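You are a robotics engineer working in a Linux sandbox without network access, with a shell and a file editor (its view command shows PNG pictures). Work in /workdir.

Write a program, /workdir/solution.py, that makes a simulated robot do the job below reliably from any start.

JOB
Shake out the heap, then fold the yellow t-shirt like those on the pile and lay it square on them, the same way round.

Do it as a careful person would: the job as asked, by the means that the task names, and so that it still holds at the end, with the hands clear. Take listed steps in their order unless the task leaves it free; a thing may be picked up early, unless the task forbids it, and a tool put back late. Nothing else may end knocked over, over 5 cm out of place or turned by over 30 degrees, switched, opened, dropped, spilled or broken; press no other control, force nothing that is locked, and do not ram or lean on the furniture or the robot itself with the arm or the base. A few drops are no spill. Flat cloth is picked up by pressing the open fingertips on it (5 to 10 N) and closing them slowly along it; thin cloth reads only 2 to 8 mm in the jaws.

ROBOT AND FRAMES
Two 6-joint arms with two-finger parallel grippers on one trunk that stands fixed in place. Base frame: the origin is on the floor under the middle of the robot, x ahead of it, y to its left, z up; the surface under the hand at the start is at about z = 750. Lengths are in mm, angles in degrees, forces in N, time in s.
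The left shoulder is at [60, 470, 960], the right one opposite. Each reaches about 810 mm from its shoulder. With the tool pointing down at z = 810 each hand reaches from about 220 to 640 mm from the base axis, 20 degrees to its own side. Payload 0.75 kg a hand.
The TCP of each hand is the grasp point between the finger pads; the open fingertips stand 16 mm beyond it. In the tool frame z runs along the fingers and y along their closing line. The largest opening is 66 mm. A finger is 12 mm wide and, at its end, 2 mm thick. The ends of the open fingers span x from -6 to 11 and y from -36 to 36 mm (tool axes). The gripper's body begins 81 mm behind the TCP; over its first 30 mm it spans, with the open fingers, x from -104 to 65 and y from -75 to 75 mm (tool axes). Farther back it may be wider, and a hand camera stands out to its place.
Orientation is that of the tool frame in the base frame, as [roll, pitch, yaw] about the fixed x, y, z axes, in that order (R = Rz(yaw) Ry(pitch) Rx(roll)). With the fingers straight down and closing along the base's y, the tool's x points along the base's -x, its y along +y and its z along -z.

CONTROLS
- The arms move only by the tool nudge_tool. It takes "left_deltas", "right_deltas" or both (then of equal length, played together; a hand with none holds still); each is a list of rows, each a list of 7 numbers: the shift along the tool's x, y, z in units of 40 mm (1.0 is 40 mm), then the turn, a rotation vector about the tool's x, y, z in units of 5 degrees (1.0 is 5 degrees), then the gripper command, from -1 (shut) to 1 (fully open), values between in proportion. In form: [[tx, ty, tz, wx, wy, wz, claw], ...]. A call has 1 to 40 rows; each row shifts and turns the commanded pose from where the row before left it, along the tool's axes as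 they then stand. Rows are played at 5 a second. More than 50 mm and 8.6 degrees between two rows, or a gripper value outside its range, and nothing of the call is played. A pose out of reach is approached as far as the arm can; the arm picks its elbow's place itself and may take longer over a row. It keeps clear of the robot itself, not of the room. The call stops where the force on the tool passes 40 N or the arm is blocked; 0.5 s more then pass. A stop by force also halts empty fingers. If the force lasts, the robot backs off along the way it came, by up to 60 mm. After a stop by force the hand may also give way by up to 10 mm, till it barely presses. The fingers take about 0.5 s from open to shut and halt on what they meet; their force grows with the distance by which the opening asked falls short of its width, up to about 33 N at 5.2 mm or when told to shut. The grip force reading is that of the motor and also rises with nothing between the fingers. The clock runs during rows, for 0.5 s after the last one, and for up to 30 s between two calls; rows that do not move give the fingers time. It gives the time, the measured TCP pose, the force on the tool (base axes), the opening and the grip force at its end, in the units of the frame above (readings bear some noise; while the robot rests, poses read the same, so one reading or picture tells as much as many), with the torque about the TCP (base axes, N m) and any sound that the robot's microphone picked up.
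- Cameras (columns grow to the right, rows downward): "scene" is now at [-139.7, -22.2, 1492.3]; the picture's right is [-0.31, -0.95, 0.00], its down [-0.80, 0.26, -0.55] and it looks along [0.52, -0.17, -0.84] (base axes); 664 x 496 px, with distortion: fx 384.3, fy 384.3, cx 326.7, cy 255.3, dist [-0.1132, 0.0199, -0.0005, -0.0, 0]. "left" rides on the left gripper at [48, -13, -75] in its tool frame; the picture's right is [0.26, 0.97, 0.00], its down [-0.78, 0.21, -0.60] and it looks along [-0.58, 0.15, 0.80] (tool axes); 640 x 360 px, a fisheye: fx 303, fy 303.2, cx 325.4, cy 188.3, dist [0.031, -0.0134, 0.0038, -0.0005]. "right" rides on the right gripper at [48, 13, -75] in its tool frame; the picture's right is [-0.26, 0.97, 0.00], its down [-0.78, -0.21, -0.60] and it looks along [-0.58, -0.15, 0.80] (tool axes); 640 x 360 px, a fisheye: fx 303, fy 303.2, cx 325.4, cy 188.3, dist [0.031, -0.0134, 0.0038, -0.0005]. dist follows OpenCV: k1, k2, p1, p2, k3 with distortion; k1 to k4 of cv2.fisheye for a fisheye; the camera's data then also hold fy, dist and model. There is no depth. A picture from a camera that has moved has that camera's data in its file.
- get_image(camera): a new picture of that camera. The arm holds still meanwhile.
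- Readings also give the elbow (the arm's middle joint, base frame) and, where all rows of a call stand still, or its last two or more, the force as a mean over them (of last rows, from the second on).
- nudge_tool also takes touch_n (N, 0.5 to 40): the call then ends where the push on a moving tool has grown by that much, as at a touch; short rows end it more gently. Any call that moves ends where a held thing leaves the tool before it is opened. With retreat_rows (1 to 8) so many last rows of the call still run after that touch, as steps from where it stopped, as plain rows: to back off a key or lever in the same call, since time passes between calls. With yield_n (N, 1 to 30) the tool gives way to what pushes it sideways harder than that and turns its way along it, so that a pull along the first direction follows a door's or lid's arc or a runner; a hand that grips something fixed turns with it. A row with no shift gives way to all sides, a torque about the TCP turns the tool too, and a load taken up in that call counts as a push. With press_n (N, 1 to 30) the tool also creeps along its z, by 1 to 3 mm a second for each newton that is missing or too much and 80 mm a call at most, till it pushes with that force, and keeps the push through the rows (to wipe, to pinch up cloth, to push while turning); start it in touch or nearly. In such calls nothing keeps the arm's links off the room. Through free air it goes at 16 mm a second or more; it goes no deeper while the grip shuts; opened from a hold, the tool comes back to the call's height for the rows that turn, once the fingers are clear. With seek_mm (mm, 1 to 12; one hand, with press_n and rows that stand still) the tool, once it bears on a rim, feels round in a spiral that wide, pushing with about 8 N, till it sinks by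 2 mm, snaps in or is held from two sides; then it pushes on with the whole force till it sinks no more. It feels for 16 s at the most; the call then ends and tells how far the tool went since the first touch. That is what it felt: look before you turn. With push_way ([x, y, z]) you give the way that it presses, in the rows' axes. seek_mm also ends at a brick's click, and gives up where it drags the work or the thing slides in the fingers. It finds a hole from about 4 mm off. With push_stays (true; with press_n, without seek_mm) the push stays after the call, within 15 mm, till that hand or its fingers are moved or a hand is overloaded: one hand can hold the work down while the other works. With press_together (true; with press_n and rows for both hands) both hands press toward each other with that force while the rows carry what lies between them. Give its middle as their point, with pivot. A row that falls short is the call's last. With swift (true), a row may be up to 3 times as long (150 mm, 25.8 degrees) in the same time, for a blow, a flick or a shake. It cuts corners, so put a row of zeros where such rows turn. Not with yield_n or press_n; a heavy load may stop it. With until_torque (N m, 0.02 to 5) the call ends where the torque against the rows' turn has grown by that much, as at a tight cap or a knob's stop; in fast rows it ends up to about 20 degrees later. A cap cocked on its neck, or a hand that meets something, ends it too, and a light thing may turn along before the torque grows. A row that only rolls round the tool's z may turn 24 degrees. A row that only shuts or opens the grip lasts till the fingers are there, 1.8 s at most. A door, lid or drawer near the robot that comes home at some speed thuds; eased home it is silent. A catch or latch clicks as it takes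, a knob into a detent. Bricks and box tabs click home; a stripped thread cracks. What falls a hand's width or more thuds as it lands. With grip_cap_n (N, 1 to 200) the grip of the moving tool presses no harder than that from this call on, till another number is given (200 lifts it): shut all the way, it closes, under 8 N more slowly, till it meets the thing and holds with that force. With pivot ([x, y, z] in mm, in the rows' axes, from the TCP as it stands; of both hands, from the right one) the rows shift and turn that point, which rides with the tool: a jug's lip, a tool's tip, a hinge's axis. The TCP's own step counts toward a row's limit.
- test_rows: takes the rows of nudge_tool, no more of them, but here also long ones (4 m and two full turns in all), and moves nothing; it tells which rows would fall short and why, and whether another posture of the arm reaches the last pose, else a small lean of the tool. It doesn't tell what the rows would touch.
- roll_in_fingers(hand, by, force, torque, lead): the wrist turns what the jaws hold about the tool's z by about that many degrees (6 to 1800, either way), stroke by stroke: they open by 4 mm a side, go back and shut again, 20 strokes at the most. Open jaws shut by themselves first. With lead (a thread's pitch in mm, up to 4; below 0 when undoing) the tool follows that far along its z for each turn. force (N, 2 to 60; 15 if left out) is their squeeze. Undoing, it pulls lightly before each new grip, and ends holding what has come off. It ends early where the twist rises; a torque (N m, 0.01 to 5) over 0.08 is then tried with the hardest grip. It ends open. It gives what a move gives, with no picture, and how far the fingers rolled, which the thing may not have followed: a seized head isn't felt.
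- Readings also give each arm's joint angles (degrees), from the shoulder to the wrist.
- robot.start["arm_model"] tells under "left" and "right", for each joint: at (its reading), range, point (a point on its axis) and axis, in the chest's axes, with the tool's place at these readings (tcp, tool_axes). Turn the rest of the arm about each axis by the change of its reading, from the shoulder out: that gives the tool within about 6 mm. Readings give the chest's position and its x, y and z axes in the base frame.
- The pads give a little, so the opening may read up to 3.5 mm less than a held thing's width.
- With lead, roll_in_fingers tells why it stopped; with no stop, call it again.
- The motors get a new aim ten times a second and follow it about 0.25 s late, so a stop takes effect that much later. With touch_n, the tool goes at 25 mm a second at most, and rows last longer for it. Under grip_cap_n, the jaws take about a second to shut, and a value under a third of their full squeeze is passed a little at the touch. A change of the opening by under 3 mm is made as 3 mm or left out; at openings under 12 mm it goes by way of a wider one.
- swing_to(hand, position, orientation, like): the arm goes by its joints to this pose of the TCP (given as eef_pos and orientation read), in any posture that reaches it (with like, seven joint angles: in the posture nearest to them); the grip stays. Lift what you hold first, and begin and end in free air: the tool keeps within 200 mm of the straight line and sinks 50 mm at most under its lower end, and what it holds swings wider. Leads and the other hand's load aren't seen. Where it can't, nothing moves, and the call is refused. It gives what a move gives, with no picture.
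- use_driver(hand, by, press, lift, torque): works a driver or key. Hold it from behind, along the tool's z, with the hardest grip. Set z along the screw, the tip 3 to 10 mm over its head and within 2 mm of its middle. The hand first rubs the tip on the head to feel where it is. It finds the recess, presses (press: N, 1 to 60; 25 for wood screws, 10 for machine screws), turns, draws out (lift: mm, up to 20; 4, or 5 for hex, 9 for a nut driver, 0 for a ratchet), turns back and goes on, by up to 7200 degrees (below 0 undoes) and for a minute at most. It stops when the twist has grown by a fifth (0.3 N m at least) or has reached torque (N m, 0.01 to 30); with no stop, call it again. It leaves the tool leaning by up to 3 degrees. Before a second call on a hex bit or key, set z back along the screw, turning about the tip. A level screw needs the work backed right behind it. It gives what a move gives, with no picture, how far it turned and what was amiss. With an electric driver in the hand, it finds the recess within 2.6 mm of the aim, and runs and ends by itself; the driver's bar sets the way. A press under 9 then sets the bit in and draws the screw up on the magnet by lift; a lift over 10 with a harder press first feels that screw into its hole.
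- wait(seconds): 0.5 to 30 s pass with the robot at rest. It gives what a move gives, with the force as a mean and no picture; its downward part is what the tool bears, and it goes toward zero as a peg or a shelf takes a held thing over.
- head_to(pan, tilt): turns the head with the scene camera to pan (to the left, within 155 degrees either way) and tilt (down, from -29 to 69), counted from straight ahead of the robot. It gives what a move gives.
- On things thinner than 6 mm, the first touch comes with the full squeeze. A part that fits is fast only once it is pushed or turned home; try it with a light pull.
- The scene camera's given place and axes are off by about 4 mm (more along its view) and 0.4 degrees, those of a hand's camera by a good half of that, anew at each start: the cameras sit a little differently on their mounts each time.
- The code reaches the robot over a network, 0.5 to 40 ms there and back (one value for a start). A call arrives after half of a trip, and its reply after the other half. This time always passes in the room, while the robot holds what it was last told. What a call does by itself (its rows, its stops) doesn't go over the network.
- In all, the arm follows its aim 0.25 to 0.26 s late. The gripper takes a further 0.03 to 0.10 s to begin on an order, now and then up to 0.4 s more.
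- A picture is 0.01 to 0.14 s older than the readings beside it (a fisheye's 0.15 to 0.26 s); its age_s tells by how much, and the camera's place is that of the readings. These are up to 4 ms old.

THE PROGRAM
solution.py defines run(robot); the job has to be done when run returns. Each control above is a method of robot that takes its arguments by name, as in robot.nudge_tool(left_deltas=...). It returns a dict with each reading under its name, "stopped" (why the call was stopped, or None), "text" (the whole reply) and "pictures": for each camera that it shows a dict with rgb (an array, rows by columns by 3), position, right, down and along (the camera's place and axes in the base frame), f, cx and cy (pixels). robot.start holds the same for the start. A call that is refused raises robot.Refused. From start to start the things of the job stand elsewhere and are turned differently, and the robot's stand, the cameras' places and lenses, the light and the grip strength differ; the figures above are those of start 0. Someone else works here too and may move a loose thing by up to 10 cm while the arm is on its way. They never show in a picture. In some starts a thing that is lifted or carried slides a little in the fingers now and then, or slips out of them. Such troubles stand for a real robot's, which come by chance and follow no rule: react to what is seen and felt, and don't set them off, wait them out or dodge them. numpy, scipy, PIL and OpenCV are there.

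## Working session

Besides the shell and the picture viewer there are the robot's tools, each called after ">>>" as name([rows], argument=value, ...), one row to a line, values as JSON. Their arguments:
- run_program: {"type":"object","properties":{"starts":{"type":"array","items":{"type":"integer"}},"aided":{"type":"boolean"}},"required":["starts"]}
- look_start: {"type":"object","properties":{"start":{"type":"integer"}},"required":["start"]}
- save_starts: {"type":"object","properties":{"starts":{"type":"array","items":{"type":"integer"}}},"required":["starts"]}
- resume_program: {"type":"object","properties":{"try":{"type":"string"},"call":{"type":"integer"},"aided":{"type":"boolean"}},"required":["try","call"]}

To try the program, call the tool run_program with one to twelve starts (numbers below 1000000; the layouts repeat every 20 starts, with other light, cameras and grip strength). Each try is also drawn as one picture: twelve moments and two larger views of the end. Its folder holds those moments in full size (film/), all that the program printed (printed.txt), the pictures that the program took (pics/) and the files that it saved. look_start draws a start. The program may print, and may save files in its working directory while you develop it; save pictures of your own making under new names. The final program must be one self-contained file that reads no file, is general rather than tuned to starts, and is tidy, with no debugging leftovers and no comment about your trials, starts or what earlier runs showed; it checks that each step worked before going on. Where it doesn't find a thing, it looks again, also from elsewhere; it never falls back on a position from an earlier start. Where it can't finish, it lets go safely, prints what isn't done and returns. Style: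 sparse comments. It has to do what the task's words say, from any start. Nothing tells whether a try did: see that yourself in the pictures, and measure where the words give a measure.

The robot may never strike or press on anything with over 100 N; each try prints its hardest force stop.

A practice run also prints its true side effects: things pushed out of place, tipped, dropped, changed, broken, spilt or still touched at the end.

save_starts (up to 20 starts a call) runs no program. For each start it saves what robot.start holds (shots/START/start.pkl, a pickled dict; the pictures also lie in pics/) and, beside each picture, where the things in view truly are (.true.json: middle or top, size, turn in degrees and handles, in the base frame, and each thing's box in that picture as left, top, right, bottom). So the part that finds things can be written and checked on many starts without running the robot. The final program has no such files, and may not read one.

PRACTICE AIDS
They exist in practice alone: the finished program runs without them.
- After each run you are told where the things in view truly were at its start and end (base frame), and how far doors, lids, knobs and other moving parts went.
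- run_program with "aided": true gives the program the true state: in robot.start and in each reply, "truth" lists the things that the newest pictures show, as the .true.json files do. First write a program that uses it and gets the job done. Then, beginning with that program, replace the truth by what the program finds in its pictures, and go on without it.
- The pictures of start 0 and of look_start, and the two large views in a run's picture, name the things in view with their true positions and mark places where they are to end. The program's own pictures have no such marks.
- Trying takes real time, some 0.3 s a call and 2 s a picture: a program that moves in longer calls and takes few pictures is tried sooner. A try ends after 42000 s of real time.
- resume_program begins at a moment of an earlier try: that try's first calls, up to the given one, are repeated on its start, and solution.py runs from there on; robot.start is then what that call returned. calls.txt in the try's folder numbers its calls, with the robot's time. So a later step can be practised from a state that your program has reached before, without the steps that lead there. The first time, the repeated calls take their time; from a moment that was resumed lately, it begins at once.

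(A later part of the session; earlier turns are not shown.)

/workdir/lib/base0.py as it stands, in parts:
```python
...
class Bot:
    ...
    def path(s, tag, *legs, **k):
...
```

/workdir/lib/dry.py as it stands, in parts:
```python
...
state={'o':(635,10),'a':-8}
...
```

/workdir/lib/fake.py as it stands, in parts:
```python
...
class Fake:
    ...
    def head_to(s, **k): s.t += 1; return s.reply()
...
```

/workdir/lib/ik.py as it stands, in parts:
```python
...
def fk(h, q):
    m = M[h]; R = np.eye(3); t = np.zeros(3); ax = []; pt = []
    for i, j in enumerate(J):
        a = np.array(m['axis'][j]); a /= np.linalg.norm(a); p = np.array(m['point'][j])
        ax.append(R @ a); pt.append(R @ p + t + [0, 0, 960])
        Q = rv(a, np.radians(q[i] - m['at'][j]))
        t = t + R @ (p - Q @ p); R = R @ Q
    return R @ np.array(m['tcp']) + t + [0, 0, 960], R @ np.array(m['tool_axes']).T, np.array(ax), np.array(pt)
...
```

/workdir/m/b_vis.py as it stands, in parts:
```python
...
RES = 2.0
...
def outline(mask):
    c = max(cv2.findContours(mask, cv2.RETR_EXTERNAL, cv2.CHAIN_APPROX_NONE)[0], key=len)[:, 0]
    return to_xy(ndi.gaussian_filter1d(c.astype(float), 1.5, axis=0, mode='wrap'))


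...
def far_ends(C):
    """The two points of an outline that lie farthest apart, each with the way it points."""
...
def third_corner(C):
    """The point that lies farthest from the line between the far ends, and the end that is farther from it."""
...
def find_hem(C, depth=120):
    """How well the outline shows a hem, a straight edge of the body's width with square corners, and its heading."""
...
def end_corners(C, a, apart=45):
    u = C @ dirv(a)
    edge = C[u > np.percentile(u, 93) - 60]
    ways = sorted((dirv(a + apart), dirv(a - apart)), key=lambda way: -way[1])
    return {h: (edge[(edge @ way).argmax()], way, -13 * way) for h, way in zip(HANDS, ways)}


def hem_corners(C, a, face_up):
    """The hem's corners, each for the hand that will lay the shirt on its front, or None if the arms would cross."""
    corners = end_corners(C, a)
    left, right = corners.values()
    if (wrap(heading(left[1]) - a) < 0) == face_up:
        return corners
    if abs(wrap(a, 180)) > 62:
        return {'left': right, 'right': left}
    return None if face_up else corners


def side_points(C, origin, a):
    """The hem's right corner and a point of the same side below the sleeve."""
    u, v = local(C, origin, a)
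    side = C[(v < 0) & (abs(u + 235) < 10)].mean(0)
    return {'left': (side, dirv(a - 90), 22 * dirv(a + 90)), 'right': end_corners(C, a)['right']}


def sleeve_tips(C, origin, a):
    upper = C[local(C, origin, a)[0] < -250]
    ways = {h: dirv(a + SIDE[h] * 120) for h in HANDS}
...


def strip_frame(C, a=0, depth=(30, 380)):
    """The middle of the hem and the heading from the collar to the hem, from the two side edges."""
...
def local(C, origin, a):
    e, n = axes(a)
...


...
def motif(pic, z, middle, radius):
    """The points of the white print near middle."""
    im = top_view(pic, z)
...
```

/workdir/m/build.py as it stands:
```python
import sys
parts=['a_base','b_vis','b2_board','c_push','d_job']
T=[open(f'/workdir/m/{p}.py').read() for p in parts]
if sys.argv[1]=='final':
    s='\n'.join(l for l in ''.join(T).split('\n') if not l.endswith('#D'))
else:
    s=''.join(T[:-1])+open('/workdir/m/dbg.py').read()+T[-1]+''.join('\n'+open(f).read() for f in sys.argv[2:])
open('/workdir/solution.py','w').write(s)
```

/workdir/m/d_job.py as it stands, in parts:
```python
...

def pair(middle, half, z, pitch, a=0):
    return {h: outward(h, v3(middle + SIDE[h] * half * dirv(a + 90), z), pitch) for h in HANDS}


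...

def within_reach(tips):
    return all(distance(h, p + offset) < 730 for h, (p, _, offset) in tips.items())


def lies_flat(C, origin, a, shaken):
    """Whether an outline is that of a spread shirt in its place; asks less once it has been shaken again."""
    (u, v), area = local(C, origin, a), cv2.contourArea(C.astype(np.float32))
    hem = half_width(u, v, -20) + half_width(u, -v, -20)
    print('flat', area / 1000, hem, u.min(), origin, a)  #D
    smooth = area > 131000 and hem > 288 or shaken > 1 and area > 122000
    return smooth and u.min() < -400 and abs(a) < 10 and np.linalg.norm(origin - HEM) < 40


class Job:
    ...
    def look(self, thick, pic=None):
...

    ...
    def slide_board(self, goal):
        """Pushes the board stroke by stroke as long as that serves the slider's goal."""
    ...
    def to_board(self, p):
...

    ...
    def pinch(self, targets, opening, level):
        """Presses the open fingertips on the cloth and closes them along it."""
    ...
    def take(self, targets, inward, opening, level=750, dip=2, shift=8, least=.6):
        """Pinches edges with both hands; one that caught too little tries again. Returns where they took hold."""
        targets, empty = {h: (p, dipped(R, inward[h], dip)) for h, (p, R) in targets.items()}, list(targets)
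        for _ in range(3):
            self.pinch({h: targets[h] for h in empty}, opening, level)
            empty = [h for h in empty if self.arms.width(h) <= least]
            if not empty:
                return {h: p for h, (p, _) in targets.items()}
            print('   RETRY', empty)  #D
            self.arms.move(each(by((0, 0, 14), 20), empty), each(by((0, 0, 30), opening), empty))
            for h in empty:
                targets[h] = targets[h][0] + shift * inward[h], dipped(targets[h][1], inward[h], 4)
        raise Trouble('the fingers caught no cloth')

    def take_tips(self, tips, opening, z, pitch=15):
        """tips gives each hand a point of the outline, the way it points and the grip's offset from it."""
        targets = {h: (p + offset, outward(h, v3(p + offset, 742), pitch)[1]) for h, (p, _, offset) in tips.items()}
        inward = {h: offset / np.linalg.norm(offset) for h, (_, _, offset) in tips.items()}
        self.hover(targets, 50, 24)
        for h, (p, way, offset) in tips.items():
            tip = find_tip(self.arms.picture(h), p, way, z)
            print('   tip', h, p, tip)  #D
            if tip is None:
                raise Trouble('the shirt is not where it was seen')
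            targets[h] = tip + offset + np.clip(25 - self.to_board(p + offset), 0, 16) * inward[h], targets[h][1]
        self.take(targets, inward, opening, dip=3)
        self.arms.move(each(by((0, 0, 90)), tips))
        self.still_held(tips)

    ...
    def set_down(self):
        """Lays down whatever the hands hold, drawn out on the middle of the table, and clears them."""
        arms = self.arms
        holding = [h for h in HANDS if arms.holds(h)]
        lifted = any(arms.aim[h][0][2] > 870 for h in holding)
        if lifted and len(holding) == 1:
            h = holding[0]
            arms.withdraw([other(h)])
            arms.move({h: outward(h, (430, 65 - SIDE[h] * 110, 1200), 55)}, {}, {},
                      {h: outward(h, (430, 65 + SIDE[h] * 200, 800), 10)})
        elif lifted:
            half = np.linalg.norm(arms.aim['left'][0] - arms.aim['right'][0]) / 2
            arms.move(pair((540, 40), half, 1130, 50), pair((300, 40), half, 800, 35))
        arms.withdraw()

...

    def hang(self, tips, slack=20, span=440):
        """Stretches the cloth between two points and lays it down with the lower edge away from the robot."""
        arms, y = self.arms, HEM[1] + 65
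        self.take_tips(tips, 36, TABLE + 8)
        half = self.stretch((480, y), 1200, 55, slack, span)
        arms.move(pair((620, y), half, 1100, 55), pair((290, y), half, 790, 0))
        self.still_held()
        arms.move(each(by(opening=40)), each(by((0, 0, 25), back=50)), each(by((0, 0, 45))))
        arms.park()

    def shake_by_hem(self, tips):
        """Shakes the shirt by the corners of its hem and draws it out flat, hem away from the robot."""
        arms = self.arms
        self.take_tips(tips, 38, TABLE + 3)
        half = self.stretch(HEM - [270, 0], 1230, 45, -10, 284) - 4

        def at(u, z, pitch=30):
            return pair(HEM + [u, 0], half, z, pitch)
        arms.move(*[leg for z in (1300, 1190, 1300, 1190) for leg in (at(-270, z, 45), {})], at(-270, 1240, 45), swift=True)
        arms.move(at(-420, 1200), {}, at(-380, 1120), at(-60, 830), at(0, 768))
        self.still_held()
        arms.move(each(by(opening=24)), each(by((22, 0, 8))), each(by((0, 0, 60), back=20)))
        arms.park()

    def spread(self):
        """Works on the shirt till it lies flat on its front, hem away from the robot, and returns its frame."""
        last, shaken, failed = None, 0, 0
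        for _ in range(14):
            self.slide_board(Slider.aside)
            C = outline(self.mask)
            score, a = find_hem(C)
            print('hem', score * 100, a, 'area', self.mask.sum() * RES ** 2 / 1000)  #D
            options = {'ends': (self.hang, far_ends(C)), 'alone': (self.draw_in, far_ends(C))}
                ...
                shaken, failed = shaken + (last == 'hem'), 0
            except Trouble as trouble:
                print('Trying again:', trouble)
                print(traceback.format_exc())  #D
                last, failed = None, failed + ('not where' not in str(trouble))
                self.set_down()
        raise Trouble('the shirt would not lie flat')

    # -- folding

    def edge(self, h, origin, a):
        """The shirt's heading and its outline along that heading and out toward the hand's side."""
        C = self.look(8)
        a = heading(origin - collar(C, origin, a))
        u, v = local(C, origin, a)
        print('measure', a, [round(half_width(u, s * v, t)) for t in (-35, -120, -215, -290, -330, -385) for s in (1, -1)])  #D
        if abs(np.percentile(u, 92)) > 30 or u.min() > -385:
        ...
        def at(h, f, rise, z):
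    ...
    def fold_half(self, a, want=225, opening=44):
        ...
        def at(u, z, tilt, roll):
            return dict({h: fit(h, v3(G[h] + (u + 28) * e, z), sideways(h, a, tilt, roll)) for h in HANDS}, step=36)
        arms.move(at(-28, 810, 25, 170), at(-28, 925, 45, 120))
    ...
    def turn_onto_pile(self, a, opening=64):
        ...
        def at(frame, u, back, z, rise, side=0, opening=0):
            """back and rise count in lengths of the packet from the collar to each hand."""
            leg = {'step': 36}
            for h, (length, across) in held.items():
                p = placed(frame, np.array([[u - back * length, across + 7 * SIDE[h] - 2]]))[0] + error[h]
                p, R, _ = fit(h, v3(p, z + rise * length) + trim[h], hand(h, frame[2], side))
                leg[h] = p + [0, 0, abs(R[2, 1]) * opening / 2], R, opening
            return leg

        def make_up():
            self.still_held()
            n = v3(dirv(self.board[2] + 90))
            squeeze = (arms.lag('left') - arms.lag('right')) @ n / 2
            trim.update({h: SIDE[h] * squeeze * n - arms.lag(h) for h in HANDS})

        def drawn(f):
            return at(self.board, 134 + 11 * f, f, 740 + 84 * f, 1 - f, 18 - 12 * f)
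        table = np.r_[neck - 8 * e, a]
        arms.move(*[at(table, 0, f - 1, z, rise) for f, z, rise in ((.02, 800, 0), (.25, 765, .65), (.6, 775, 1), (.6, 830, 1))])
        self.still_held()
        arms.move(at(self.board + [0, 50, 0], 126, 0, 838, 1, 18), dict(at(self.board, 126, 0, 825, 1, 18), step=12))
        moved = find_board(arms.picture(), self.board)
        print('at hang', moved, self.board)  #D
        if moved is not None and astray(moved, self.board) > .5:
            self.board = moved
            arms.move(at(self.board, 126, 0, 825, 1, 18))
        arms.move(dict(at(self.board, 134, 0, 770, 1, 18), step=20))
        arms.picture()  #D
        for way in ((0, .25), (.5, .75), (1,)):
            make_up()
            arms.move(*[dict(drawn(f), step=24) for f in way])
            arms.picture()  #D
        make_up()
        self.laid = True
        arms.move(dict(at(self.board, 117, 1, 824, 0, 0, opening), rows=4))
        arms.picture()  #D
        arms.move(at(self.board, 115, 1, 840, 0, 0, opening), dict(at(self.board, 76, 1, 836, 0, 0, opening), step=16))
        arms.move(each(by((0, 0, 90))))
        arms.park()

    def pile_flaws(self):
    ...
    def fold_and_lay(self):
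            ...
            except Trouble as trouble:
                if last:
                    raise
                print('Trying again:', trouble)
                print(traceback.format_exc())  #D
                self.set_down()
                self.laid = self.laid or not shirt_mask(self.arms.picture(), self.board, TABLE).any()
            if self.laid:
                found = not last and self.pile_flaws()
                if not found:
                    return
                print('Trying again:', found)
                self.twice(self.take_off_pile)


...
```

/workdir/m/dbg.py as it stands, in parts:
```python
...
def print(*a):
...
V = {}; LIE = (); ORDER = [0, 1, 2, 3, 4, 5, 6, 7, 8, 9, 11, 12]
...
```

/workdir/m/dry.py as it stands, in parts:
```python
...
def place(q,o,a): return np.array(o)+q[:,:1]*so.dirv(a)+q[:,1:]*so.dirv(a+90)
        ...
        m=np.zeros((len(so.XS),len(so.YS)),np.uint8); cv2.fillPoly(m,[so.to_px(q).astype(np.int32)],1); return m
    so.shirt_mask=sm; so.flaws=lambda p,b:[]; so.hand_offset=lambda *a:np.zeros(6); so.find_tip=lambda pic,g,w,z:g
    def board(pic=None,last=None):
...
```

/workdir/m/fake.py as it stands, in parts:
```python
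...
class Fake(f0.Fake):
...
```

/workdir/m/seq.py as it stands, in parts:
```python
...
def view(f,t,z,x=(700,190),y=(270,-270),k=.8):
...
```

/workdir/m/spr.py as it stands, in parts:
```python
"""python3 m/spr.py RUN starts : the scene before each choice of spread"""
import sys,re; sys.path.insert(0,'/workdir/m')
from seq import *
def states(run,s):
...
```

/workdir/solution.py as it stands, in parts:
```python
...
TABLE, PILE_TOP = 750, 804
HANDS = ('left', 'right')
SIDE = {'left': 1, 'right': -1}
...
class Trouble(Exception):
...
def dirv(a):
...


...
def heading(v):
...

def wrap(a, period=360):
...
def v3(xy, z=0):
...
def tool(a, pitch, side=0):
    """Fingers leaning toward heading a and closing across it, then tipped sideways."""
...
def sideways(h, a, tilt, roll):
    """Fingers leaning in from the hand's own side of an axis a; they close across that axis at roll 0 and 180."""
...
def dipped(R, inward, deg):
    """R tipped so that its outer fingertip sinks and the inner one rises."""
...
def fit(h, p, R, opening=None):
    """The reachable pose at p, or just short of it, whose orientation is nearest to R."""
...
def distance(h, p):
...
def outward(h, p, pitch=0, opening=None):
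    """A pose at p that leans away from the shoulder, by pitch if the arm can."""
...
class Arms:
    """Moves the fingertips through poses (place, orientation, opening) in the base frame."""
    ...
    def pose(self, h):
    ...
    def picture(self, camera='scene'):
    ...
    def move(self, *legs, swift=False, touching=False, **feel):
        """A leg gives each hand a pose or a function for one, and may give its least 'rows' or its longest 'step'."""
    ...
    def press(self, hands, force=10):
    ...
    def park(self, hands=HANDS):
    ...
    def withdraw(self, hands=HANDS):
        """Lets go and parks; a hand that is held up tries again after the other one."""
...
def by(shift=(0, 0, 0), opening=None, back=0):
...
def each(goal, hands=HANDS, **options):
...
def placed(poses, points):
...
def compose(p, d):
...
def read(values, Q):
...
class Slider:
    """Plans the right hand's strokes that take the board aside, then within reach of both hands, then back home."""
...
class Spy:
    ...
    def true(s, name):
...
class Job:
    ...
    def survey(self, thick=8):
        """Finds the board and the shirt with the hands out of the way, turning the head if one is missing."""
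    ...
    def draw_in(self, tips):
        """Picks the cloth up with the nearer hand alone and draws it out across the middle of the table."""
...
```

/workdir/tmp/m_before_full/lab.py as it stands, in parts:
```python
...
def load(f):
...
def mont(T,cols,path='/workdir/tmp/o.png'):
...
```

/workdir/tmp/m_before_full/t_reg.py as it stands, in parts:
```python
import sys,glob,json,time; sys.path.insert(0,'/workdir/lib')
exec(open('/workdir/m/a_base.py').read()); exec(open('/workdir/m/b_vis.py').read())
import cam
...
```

View /workdir/tmp/o.png

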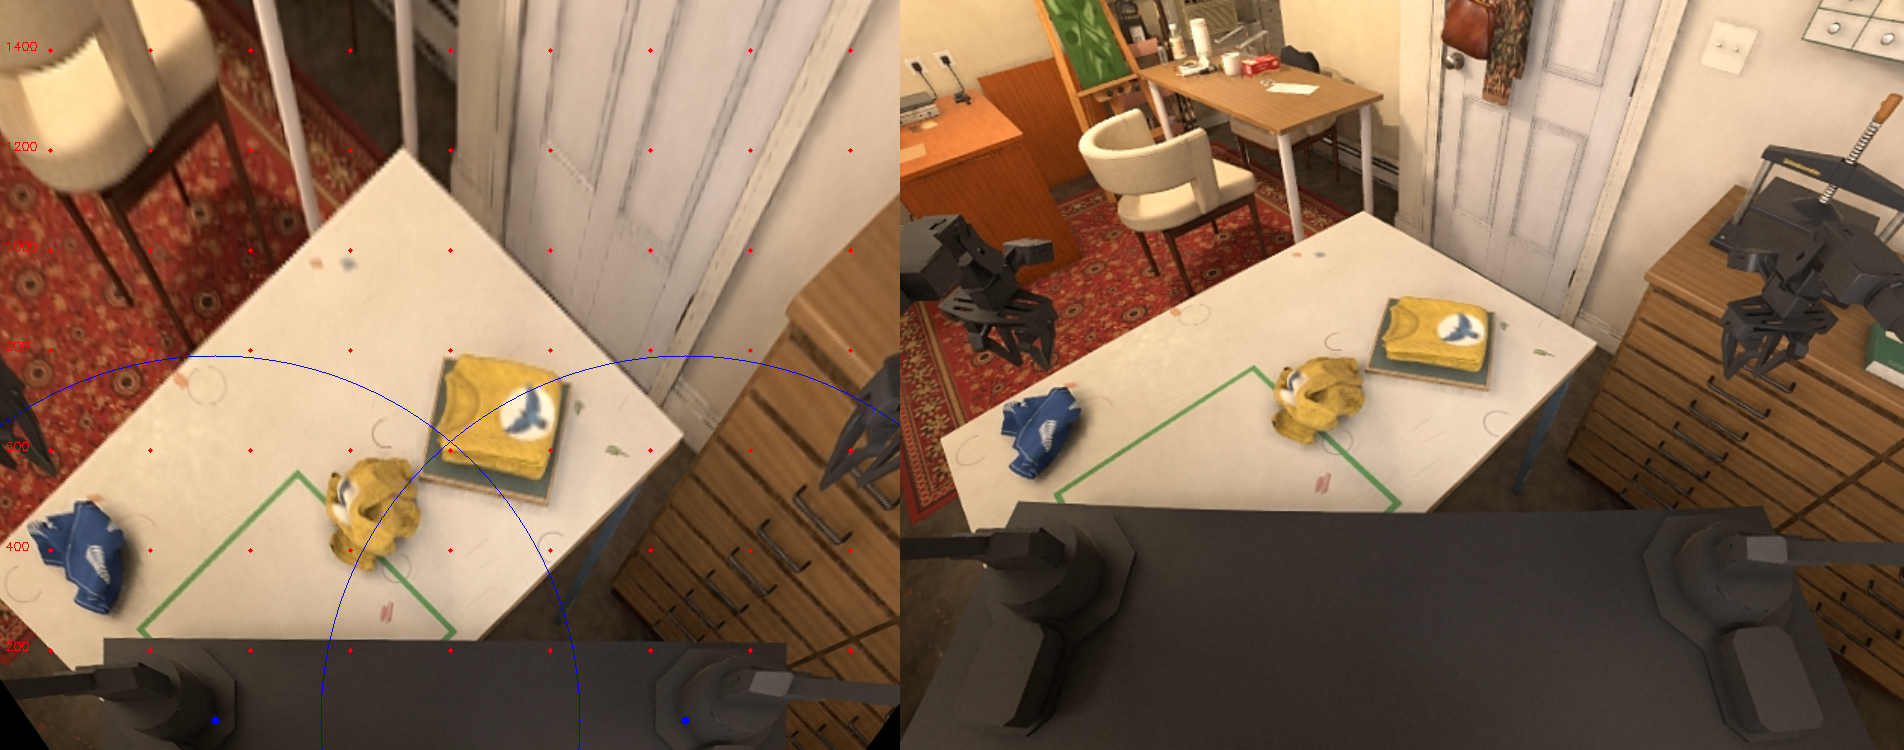

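```bash
cd /workdir && for f in a_base b_vis b2_board d_job; do cp m/$f.py m/${f}_043.bak; done && python3 - <<'E'
def sub(p,*pairs):
    s=open(p).read()
    for a,b in pairs:
        assert s.count(a)==1,(p,a,s.count(a))
        s=s.replace(a,b)
    open(p,'w').write(s)
s=open('m/b_vis.py').read()
old=s[s.index("def hem_corners"):s.index("def side_points")]
sub('m/b_vis.py',(old,'''def hem_corners(C, a, face_up):
    """The ways to share the hem's corners between uncrossed arms; one that lays the shirt on its front comes first."""
    corners = end_corners(C, a)
    left, right = corners.values()
    onto_front = (wrap(heading(left[1]) - a) < 0) == face_up
    if abs(wrap(a, 180)) > 68:
        return [corners, {'left': right, 'right': left}][::1 if onto_front else -1]
    return [corners] if onto_front or not face_up else []


def opposite_end(C, corners):
    """The point to pull at so that the corners come toward the middle, for the hand on its side."""
    p = min((p for p, _, _ in corners.values()), key=lambda p: p[0])
    h = HANDS[int(p[1] > 0)]
    way = dirv(SIDE[h] * 90)
    return {h: (C[(C @ way - abs(C[:, 0] - max(p[0], 320)) / 2).argmax()], way, -18 * way)}


'''))
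s=open('m/d_job.py').read()
old=s[s.index("    def spread(self):"):s.index("    # -- folding")]
sub('m/d_job.py',
('''def within_reach(tips):
    return all(distance(h, p + offset) < 730 for h, (p, _, offset) in tips.items())
''','''def within_reach(tips, shift=0):
    return all(distance(h, p + offset + shift) < 730 for h, (p, _, offset) in tips.items())
'''),
('''def lies_flat(C, origin, a, shaken):
    """Whether an outline is that of a spread shirt in its place; asks less once it has been shaken again."""''',
'''def lies_flat(C, origin, a, lenient):
    """Whether an outline is that of a spread shirt in its place."""'''),
("or shaken > 1 and area > 122000","or lenient and area > 124000"),
('''        for _ in range(3):
            self.pinch({h: targets[h] for h in empty}, opening, level)''','''        for tilt in (4, 4, -10, 0):
            self.pinch({h: targets[h] for h in empty}, opening, level)'''),
("dipped(targets[h][1], inward[h], 4)","dipped(targets[h][1], inward[h], tilt)"),
("np.clip(25 - self.to_board(p + offset), 0, 16)","np.clip(36 - self.to_board(p + offset), 0, 24)"),
('''            arms.move({h: outward(h, (430, 65 - SIDE[h] * 110, 1200), 55)}, {}, {},
                      {h: outward(h, (430, 65 + SIDE[h] * 200, 800), 10)})''',
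'''            arms.move({h: outward(h, (480 - SIDE[h] * 50, -100, 1230), 55)}, {}, {},
                      {h: outward(h, (360 + SIDE[h] * 60, 260 + SIDE[h] * 55, 800), 10)})'''),
('''    def hang(self, tips''','''    def tug(self, tips, shift):
        """Drags the cloth along the table by one end."""
        self.take_tips(tips, 36, TABLE + 8)
        self.arms.move(each(by(v3(shift, 15)), tips), each(by(v3(-shift)), tips), each(by((0, 0, -50)), tips))
        self.arms.withdraw()

    def hang(self, tips'''),
(old,'''    def ways_to_hem(self, C, origin, a, face_up):
        """The steps that lead to shaking the shirt by the hem that is in sight."""
        shares = hem_corners(C, a, face_up)
        if not shares:
            return {'side': (self.hang, side_points(C, origin, a), -10, 230)}
        end = opposite_end(C, shares[0])
        (_, way, _), = end.values()
        for pull in range(0, 200, 10):
            for corners in shares:
                if within_reach(corners, pull * way):
                    return {'tug': (self.tug, end, (pull + 15) * way)} if pull else {'hem': (self.shake_by_hem, corners)}
        return {}

    def spread(self):
        """Works on the shirt till it lies flat on its front, hem away from the robot, and returns its frame."""
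        done, failed = [None], 0
        for _ in range(30):
            self.slide_board(Slider.aside)
            C, area, last = outline(self.mask), self.mask.sum() * RES ** 2, done[-1]
            score, a = find_hem(C)
            print('hem', score * 100, a, 'area', area / 1000)  #D
            options = {'ends': (self.hang, far_ends(C)), 'alone': (self.draw_in, far_ends(C))}
            if score > (.4 if last == 'hem' and abs(a) < 15 else .6 if last == 'tug' else .8) and area > 72000:
                C = self.look(8, self.pic)
                origin, a = strip_frame(C, a, (30, 180))
                face_up = last == 'side' or len(motif(self.pic, TABLE + 4, origin - 270 * dirv(a), 90)) > 400
                if not face_up and lies_flat(C, origin, a, done.count('sleeves') > 1):
                    return origin, a
                options = {**self.ways_to_hem(C, origin, a, face_up), **options}
                if last == 'hem' and not face_up and local(C, origin, a)[0].min() < -380 and abs(a) < 25:
                    options = {'sleeves': (self.hang, sleeve_tips(C, origin, a)), **options}
            elif last == 'ends':
                options = {'third': (self.hang, third_corner(C)), **options}
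            names = [name for name, (_, tips, *_) in options.items()
                     if name == 'alone' or within_reach(tips) and done[-3:] != [name] * 3]
            name = names[failed // 2 % len(names)]
            print('choice', name, names)  #D
            try:
                options[name][0](*options[name][1:])
                done, failed = done + [name], 0
            except Trouble as trouble:
                print('Trying again:', trouble)
                print(traceback.format_exc())  #D
                failed += 1
                self.set_down()
        raise Trouble('the shirt would not lie flat')

'''),
('''            return dict({h: fit(h, v3(G[h] + (u + 28) * e, z), sideways(h, a, tilt, roll)) for h in HANDS}, step=36)''',
'''            # The hem goes a little to the right, as it drifts to the left once the packet hangs.
            return dict({h: fit(h, v3(G[h] + (u + 28) * dirv(a + 2), z), sideways(h, a, tilt, roll)) for h in HANDS}, step=36)'''),
("across + 7 * SIDE[h] - 2]]","across + 7 * SIDE[h]]]"),
('''            return at(self.board, 134 + 11 * f''','''            return at(pile, 134 + 11 * f'''),
('''        table = np.r_[neck - 8 * e, a]
''','''        table, pile = np.r_[neck - 8 * e, a], compose(self.board, DRIFT)
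'''),
("arms.move(at(self.board + [0, 50, 0], 126, 0, 838, 1, 18), dict(at(self.board, 126, 0, 825, 1, 18), step=12))","arms.move(at(pile + [0, 50, 0], 126, 0, 838, 1, 18), dict(at(pile, 126, 0, 825, 1, 18), step=12))"),
('''            self.board = moved
            arms.move(at(self.board, 126, 0, 825, 1, 18))
        arms.move(dict(at(self.board, 134''','''            self.board, pile = moved, compose(moved, DRIFT)
            arms.move(at(pile, 126, 0, 825, 1, 18))
        arms.move(dict(at(pile, 134'''),
("arms.move(dict(at(self.board, 117,","arms.move(dict(at(pile, 117,"),
("arms.move(at(self.board, 115, 1, 840, 0, 0, opening), dict(at(self.board, 76,","arms.move(at(pile, 115, 1, 840, 0, 0, opening), dict(at(pile, 76,"),
('''def pair(middle''','''DRIFT = np.array([0, 4, 1.5])  # offsets the way the chest layer settles as it is drawn over the pile


def pair(middle'''),
('''                found = not last and self.pile_flaws()
''','''                found = not last and self.pile_flaws()
                found = V.pop('redo', None) and 'forced' or found  #D
'''),
)
sub('m/dbg.py',("V = {};","V = {'redo': 1};"))
E
python3 m/build.py dev
cat > m/t_spr.py <<'E'
"""what the present spread() would choose in the logged states"""
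import sys,os; sys.path[:0]=['/workdir','/workdir/m']; os.chdir('/workdir/tmp')
from spr import *
import solution as so
class Stop(Exception): pass
T=[]; k=.42
for s in sys.argv[2].split(','):
    for st in states(sys.argv[1],s)[int(sys.argv[3]):]:
        j=so.Job.__new__(so.Job); j.board=st['b']; pic=load(st['f']); j.slide_board=lambda g:j.look(24,pic); got=[]
        def mk(name):
            def f(tips,*a): got.extend([name,tips,a]); raise Stop
            return f
        for nm in ('hang','draw_in','tug','shake_by_hem'): setattr(j,nm,mk(nm))
        P=[]; so.print=lambda *a:P.append(a)
        try: j.spread(); got=['flat',{},()]
        except Stop: got[0]=P[-1][1]
        if got[0] in('ends','alone') and len(sys.argv)>4: continue
        im=view(st['f'],st['t'],756,(780,190),(400,-300),k)
        for h,(p,w,o) in got[1].items(): cv2.circle(im,(int((400-p[1])*k),int((780-p[0])*k)),5,(0,0,255) if h=='right' else (255,0,0),2)
        cv2.putText(im,f"{s} {st['call']} {got[0]} {st['hem']} {np.round(got[2][0]) if got[0]=='tug' else ''}",(4,14),0,.5,(255,0,0),2); T.append(im)
mont(T,7)
E
python3 m/t_spr.py 043 300,302,303,308 3 only
```

```text
(no output)
```

View /workdir/tmp/o.png

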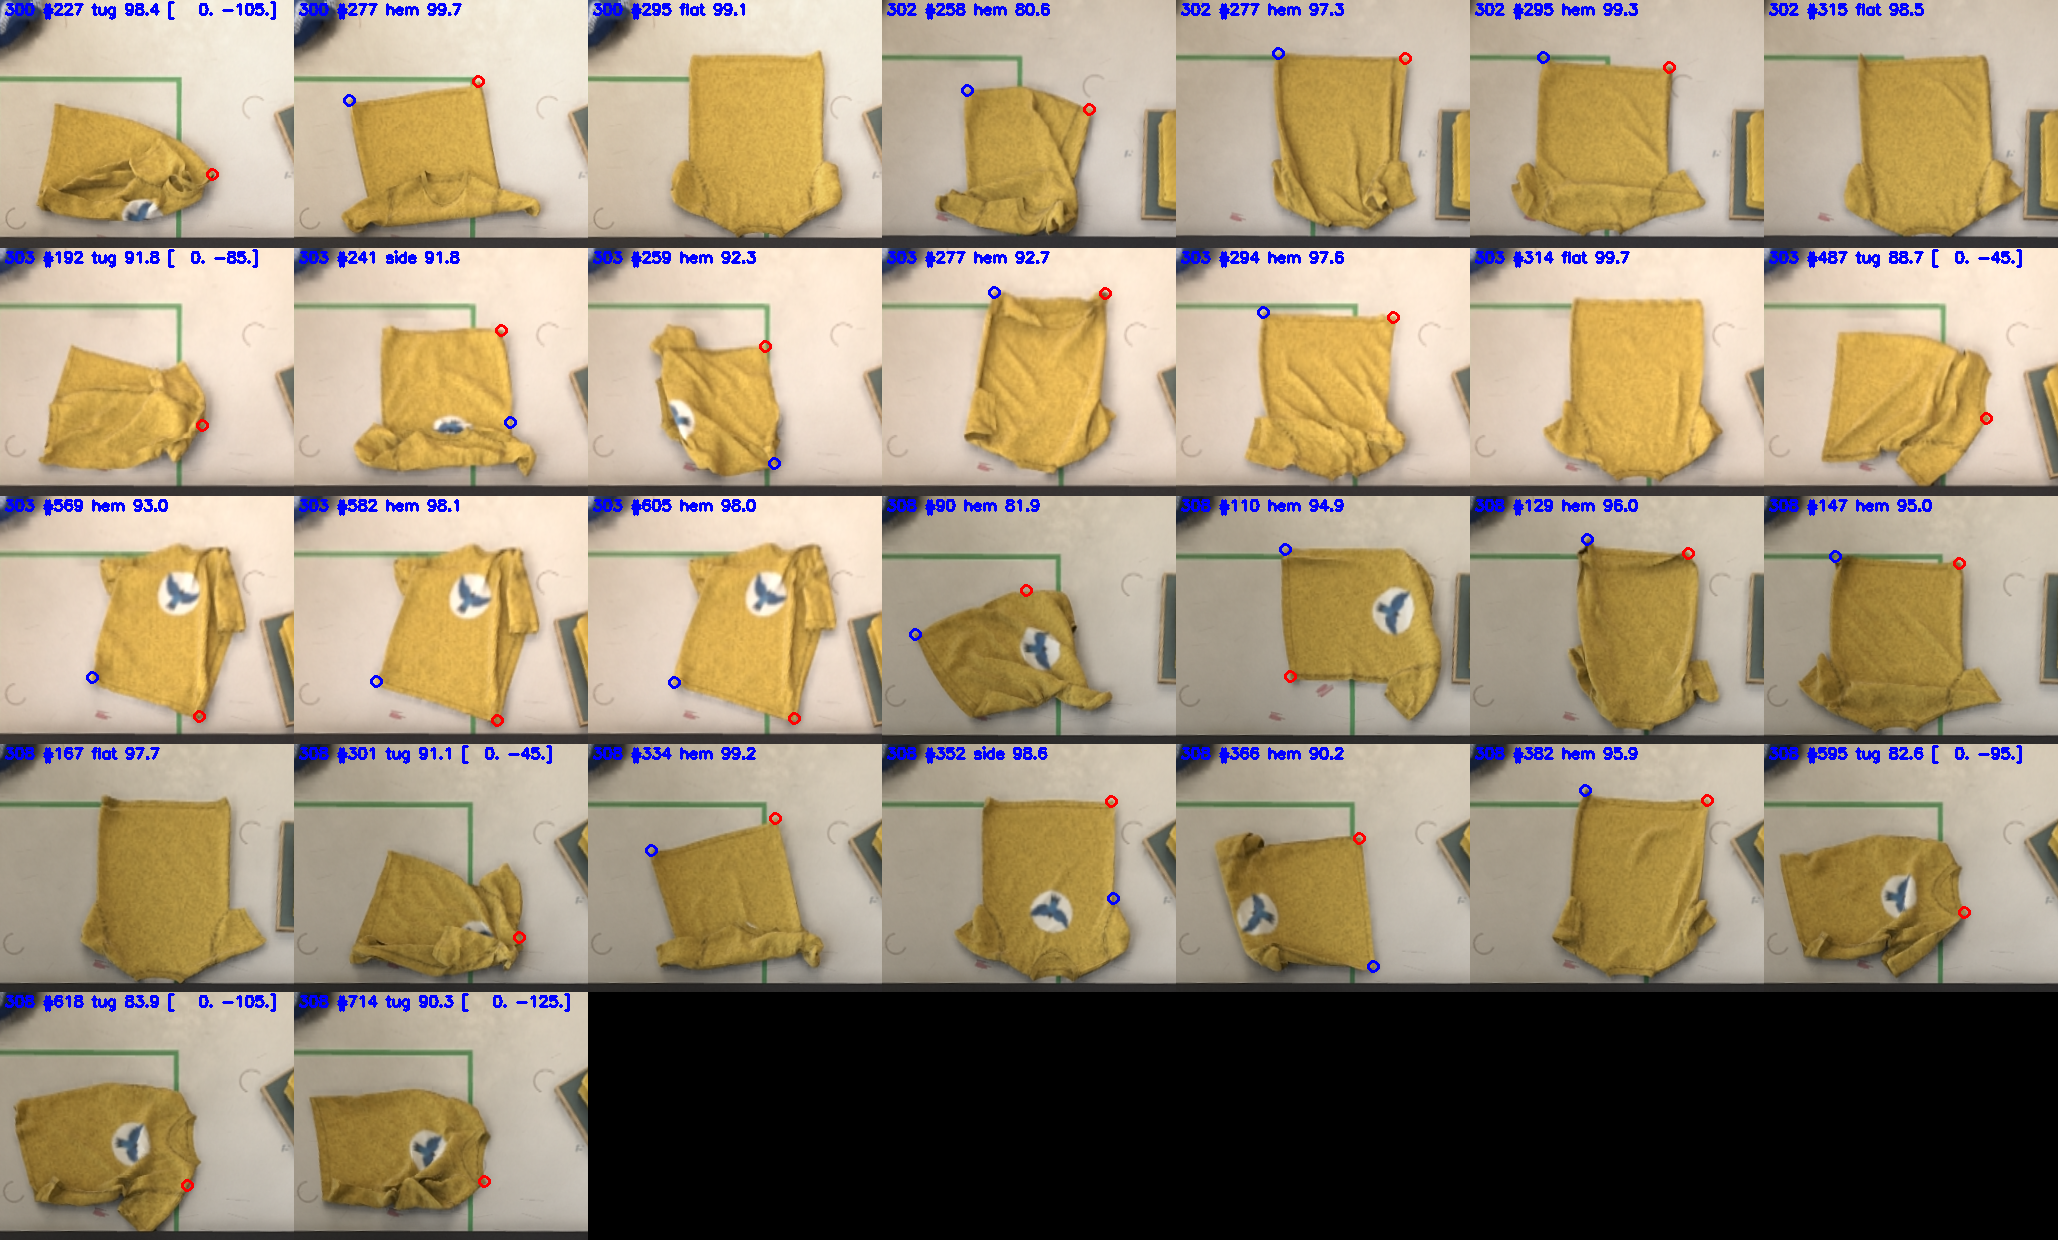

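```bash
cd /workdir && sed -i "s/so.flaws=lambda p,b:\[\]; /so.flaws=lambda p,b:[]; so.V['redo']=1; /; s/(\"fold_half\",4))/(\"fold_half\",4),(\"take_off_pile\",0))/" m/dry.py && (timeout 500 python3 m/dry.py 2 4 9 12 2>&1 | grep -v -E "platform|stroke" | cut -c1-260); cat > tmp/t4.py <<'E'
import sys,os,importlib.util; sys.path[:0]=['/workdir','/workdir/m']; os.chdir('/workdir/tmp')
sp=importlib.util.spec_from_file_location('fk','/workdir/m/fake.py'); fk=importlib.util.module_from_spec(sp); sp.loader.exec_module(fk)
import solution as so, numpy as np
so.find_tip=lambda pic,g,w,z:g; so.Arms.width=lambda s,h:max(s.state[h+'_gripper_width'],7)
for h,p,s in (('right',(330,-130),-125),('right',(290,-100),-200),('left',(330,290),120),('left',(400,330),200)):
    f=fk.Fake(0); j=so.Job(f); j.board=np.array([400,-417,0.]); j.arms.park(); w=so.dirv(so.SIDE[h]*90)
    j.tug({h:(np.array(p,float),w,-18*w)},np.array([0,s])); j.draw_in({k:(np.array(p,float),w,-9*w) for k in so.HANDS}); print(h,'ok')
print([l for l in open('log.txt') if 'SHORT' in l])
E
python3 tmp/t4.py
```

```text
2 time 263 cpu 4 ['Trying again: forced', 'Trying again: the fingers found nothing to press on', 'twice', 'g', 'take_off_pile', 'take', 'pinch', 'press', 'Not done: the fingers found nothing to press on', 'run', 'fold_and_lay', 'twice', 'g', 'take_off_pile', '
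4 time 241 cpu 4 ['Trying again: forced', 'Trying again: the fingers found nothing to press on', 'twice', 'g', 'take_off_pile', 'take', 'pinch', 'press', 'Not done: the fingers found nothing to press on', 'run', 'fold_and_lay', 'twice', 'g', 'take_off_pile', '
    ['fold_half:1190', 'g:31', 'twice:1005'] {'hands': (-43, 0)}
9 time 241 cpu 4 ['Trying again: forced', 'Trying again: the fingers found nothing to press on', 'twice', 'g', 'take_off_pile', 'take', 'pinch', 'press', 'Not done: the fingers found nothing to press on', 'run', 'fold_and_lay', 'twice', 'g', 'take_off_pile', '
12 time 251 cpu 4 ['Trying again: forced', 'Trying again: the fingers found nothing to press on', 'twice', 'g', 'take_off_pile', 'take', 'pinch', 'press', 'Not done: the fingers found nothing to press on', 'run', 'fold_and_lay', 'twice', 'g', 'take_off_pile', 
right ok
right ok
left ok
left ok
[]
```

```bash
cd /workdir && cat > m/x12.py <<'E'

main_run = run
def run(robot):
    b = [t for t in robot.start.get('truth') or [] if t['name'] == 'shirt board']
    if not b or b[0]['centre'][1] < -180:
        return main_run(robot)
    robot = Spy(robot); job = Job(robot); arms = job.arms
    robot.head_to(pan=0, tilt=50); arms.park(); job.survey()
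    def drag(spots, delta, force, opening=0, along=None):
        b = job.board; goal = b + delta
        def leg(pose, z):
            out = {}
            for h, q in spots.items():
                p = v3(placed(pose, np.array([q], float))[0], z)
                out[h] = outward(h, p, 15, opening) if along is None else fit(h, p, tool(pose[2] + along, 20), opening)
            return out
        arms.move(leg(b, 880), leg(b, 800), dict(leg(b, 764), step=20), touching=True)
        for h in spots: arms.picture(h)
        arms.press(spots, force)
        off = {h: arms.aim[h][0] - leg(b, 764)[h][0] for h in spots}
        for f in (.33, .67, 1):
            arms.move(dict({h: (p + off[h], R, w) for h, (p, R, w) in leg(b + f * delta, 764).items()}, step=14), touching=True)
            arms.picture(); print('DRAG', f, b + f * delta, robot.true('shirt board'))
        arms.move(each(by((0, 0, 130)), spots)); arms.park(); job.survey()
    for args in (({'left': (95, 108), 'right': (-95, 108)}, np.array([-25, -140, 5.]), 15),
                 ({'right': (-122, 0)}, np.array([5, -60, 0.]), 15),
                 ({'right': (0, 108)}, np.array([-70, 30, -15.]), 18, 66, -90),
                 ({'left': (105, 108), 'right': (-60, 108)}, np.array([-70, 70, -25.]), 15),
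                 ({'left': (105, 108), 'right': (-122, 0)}, np.array([150, 60, 30.]), 15)):
        try:
            drag(*args)
        except Trouble as t:
            print('TROUBLE', t); arms.withdraw(); job.survey()
E
python3 m/build.py dev m/x12.py; python3 -c "
import ast;ast.parse(open('/workdir/solution.py').read())"
```

```text
(no output)
```

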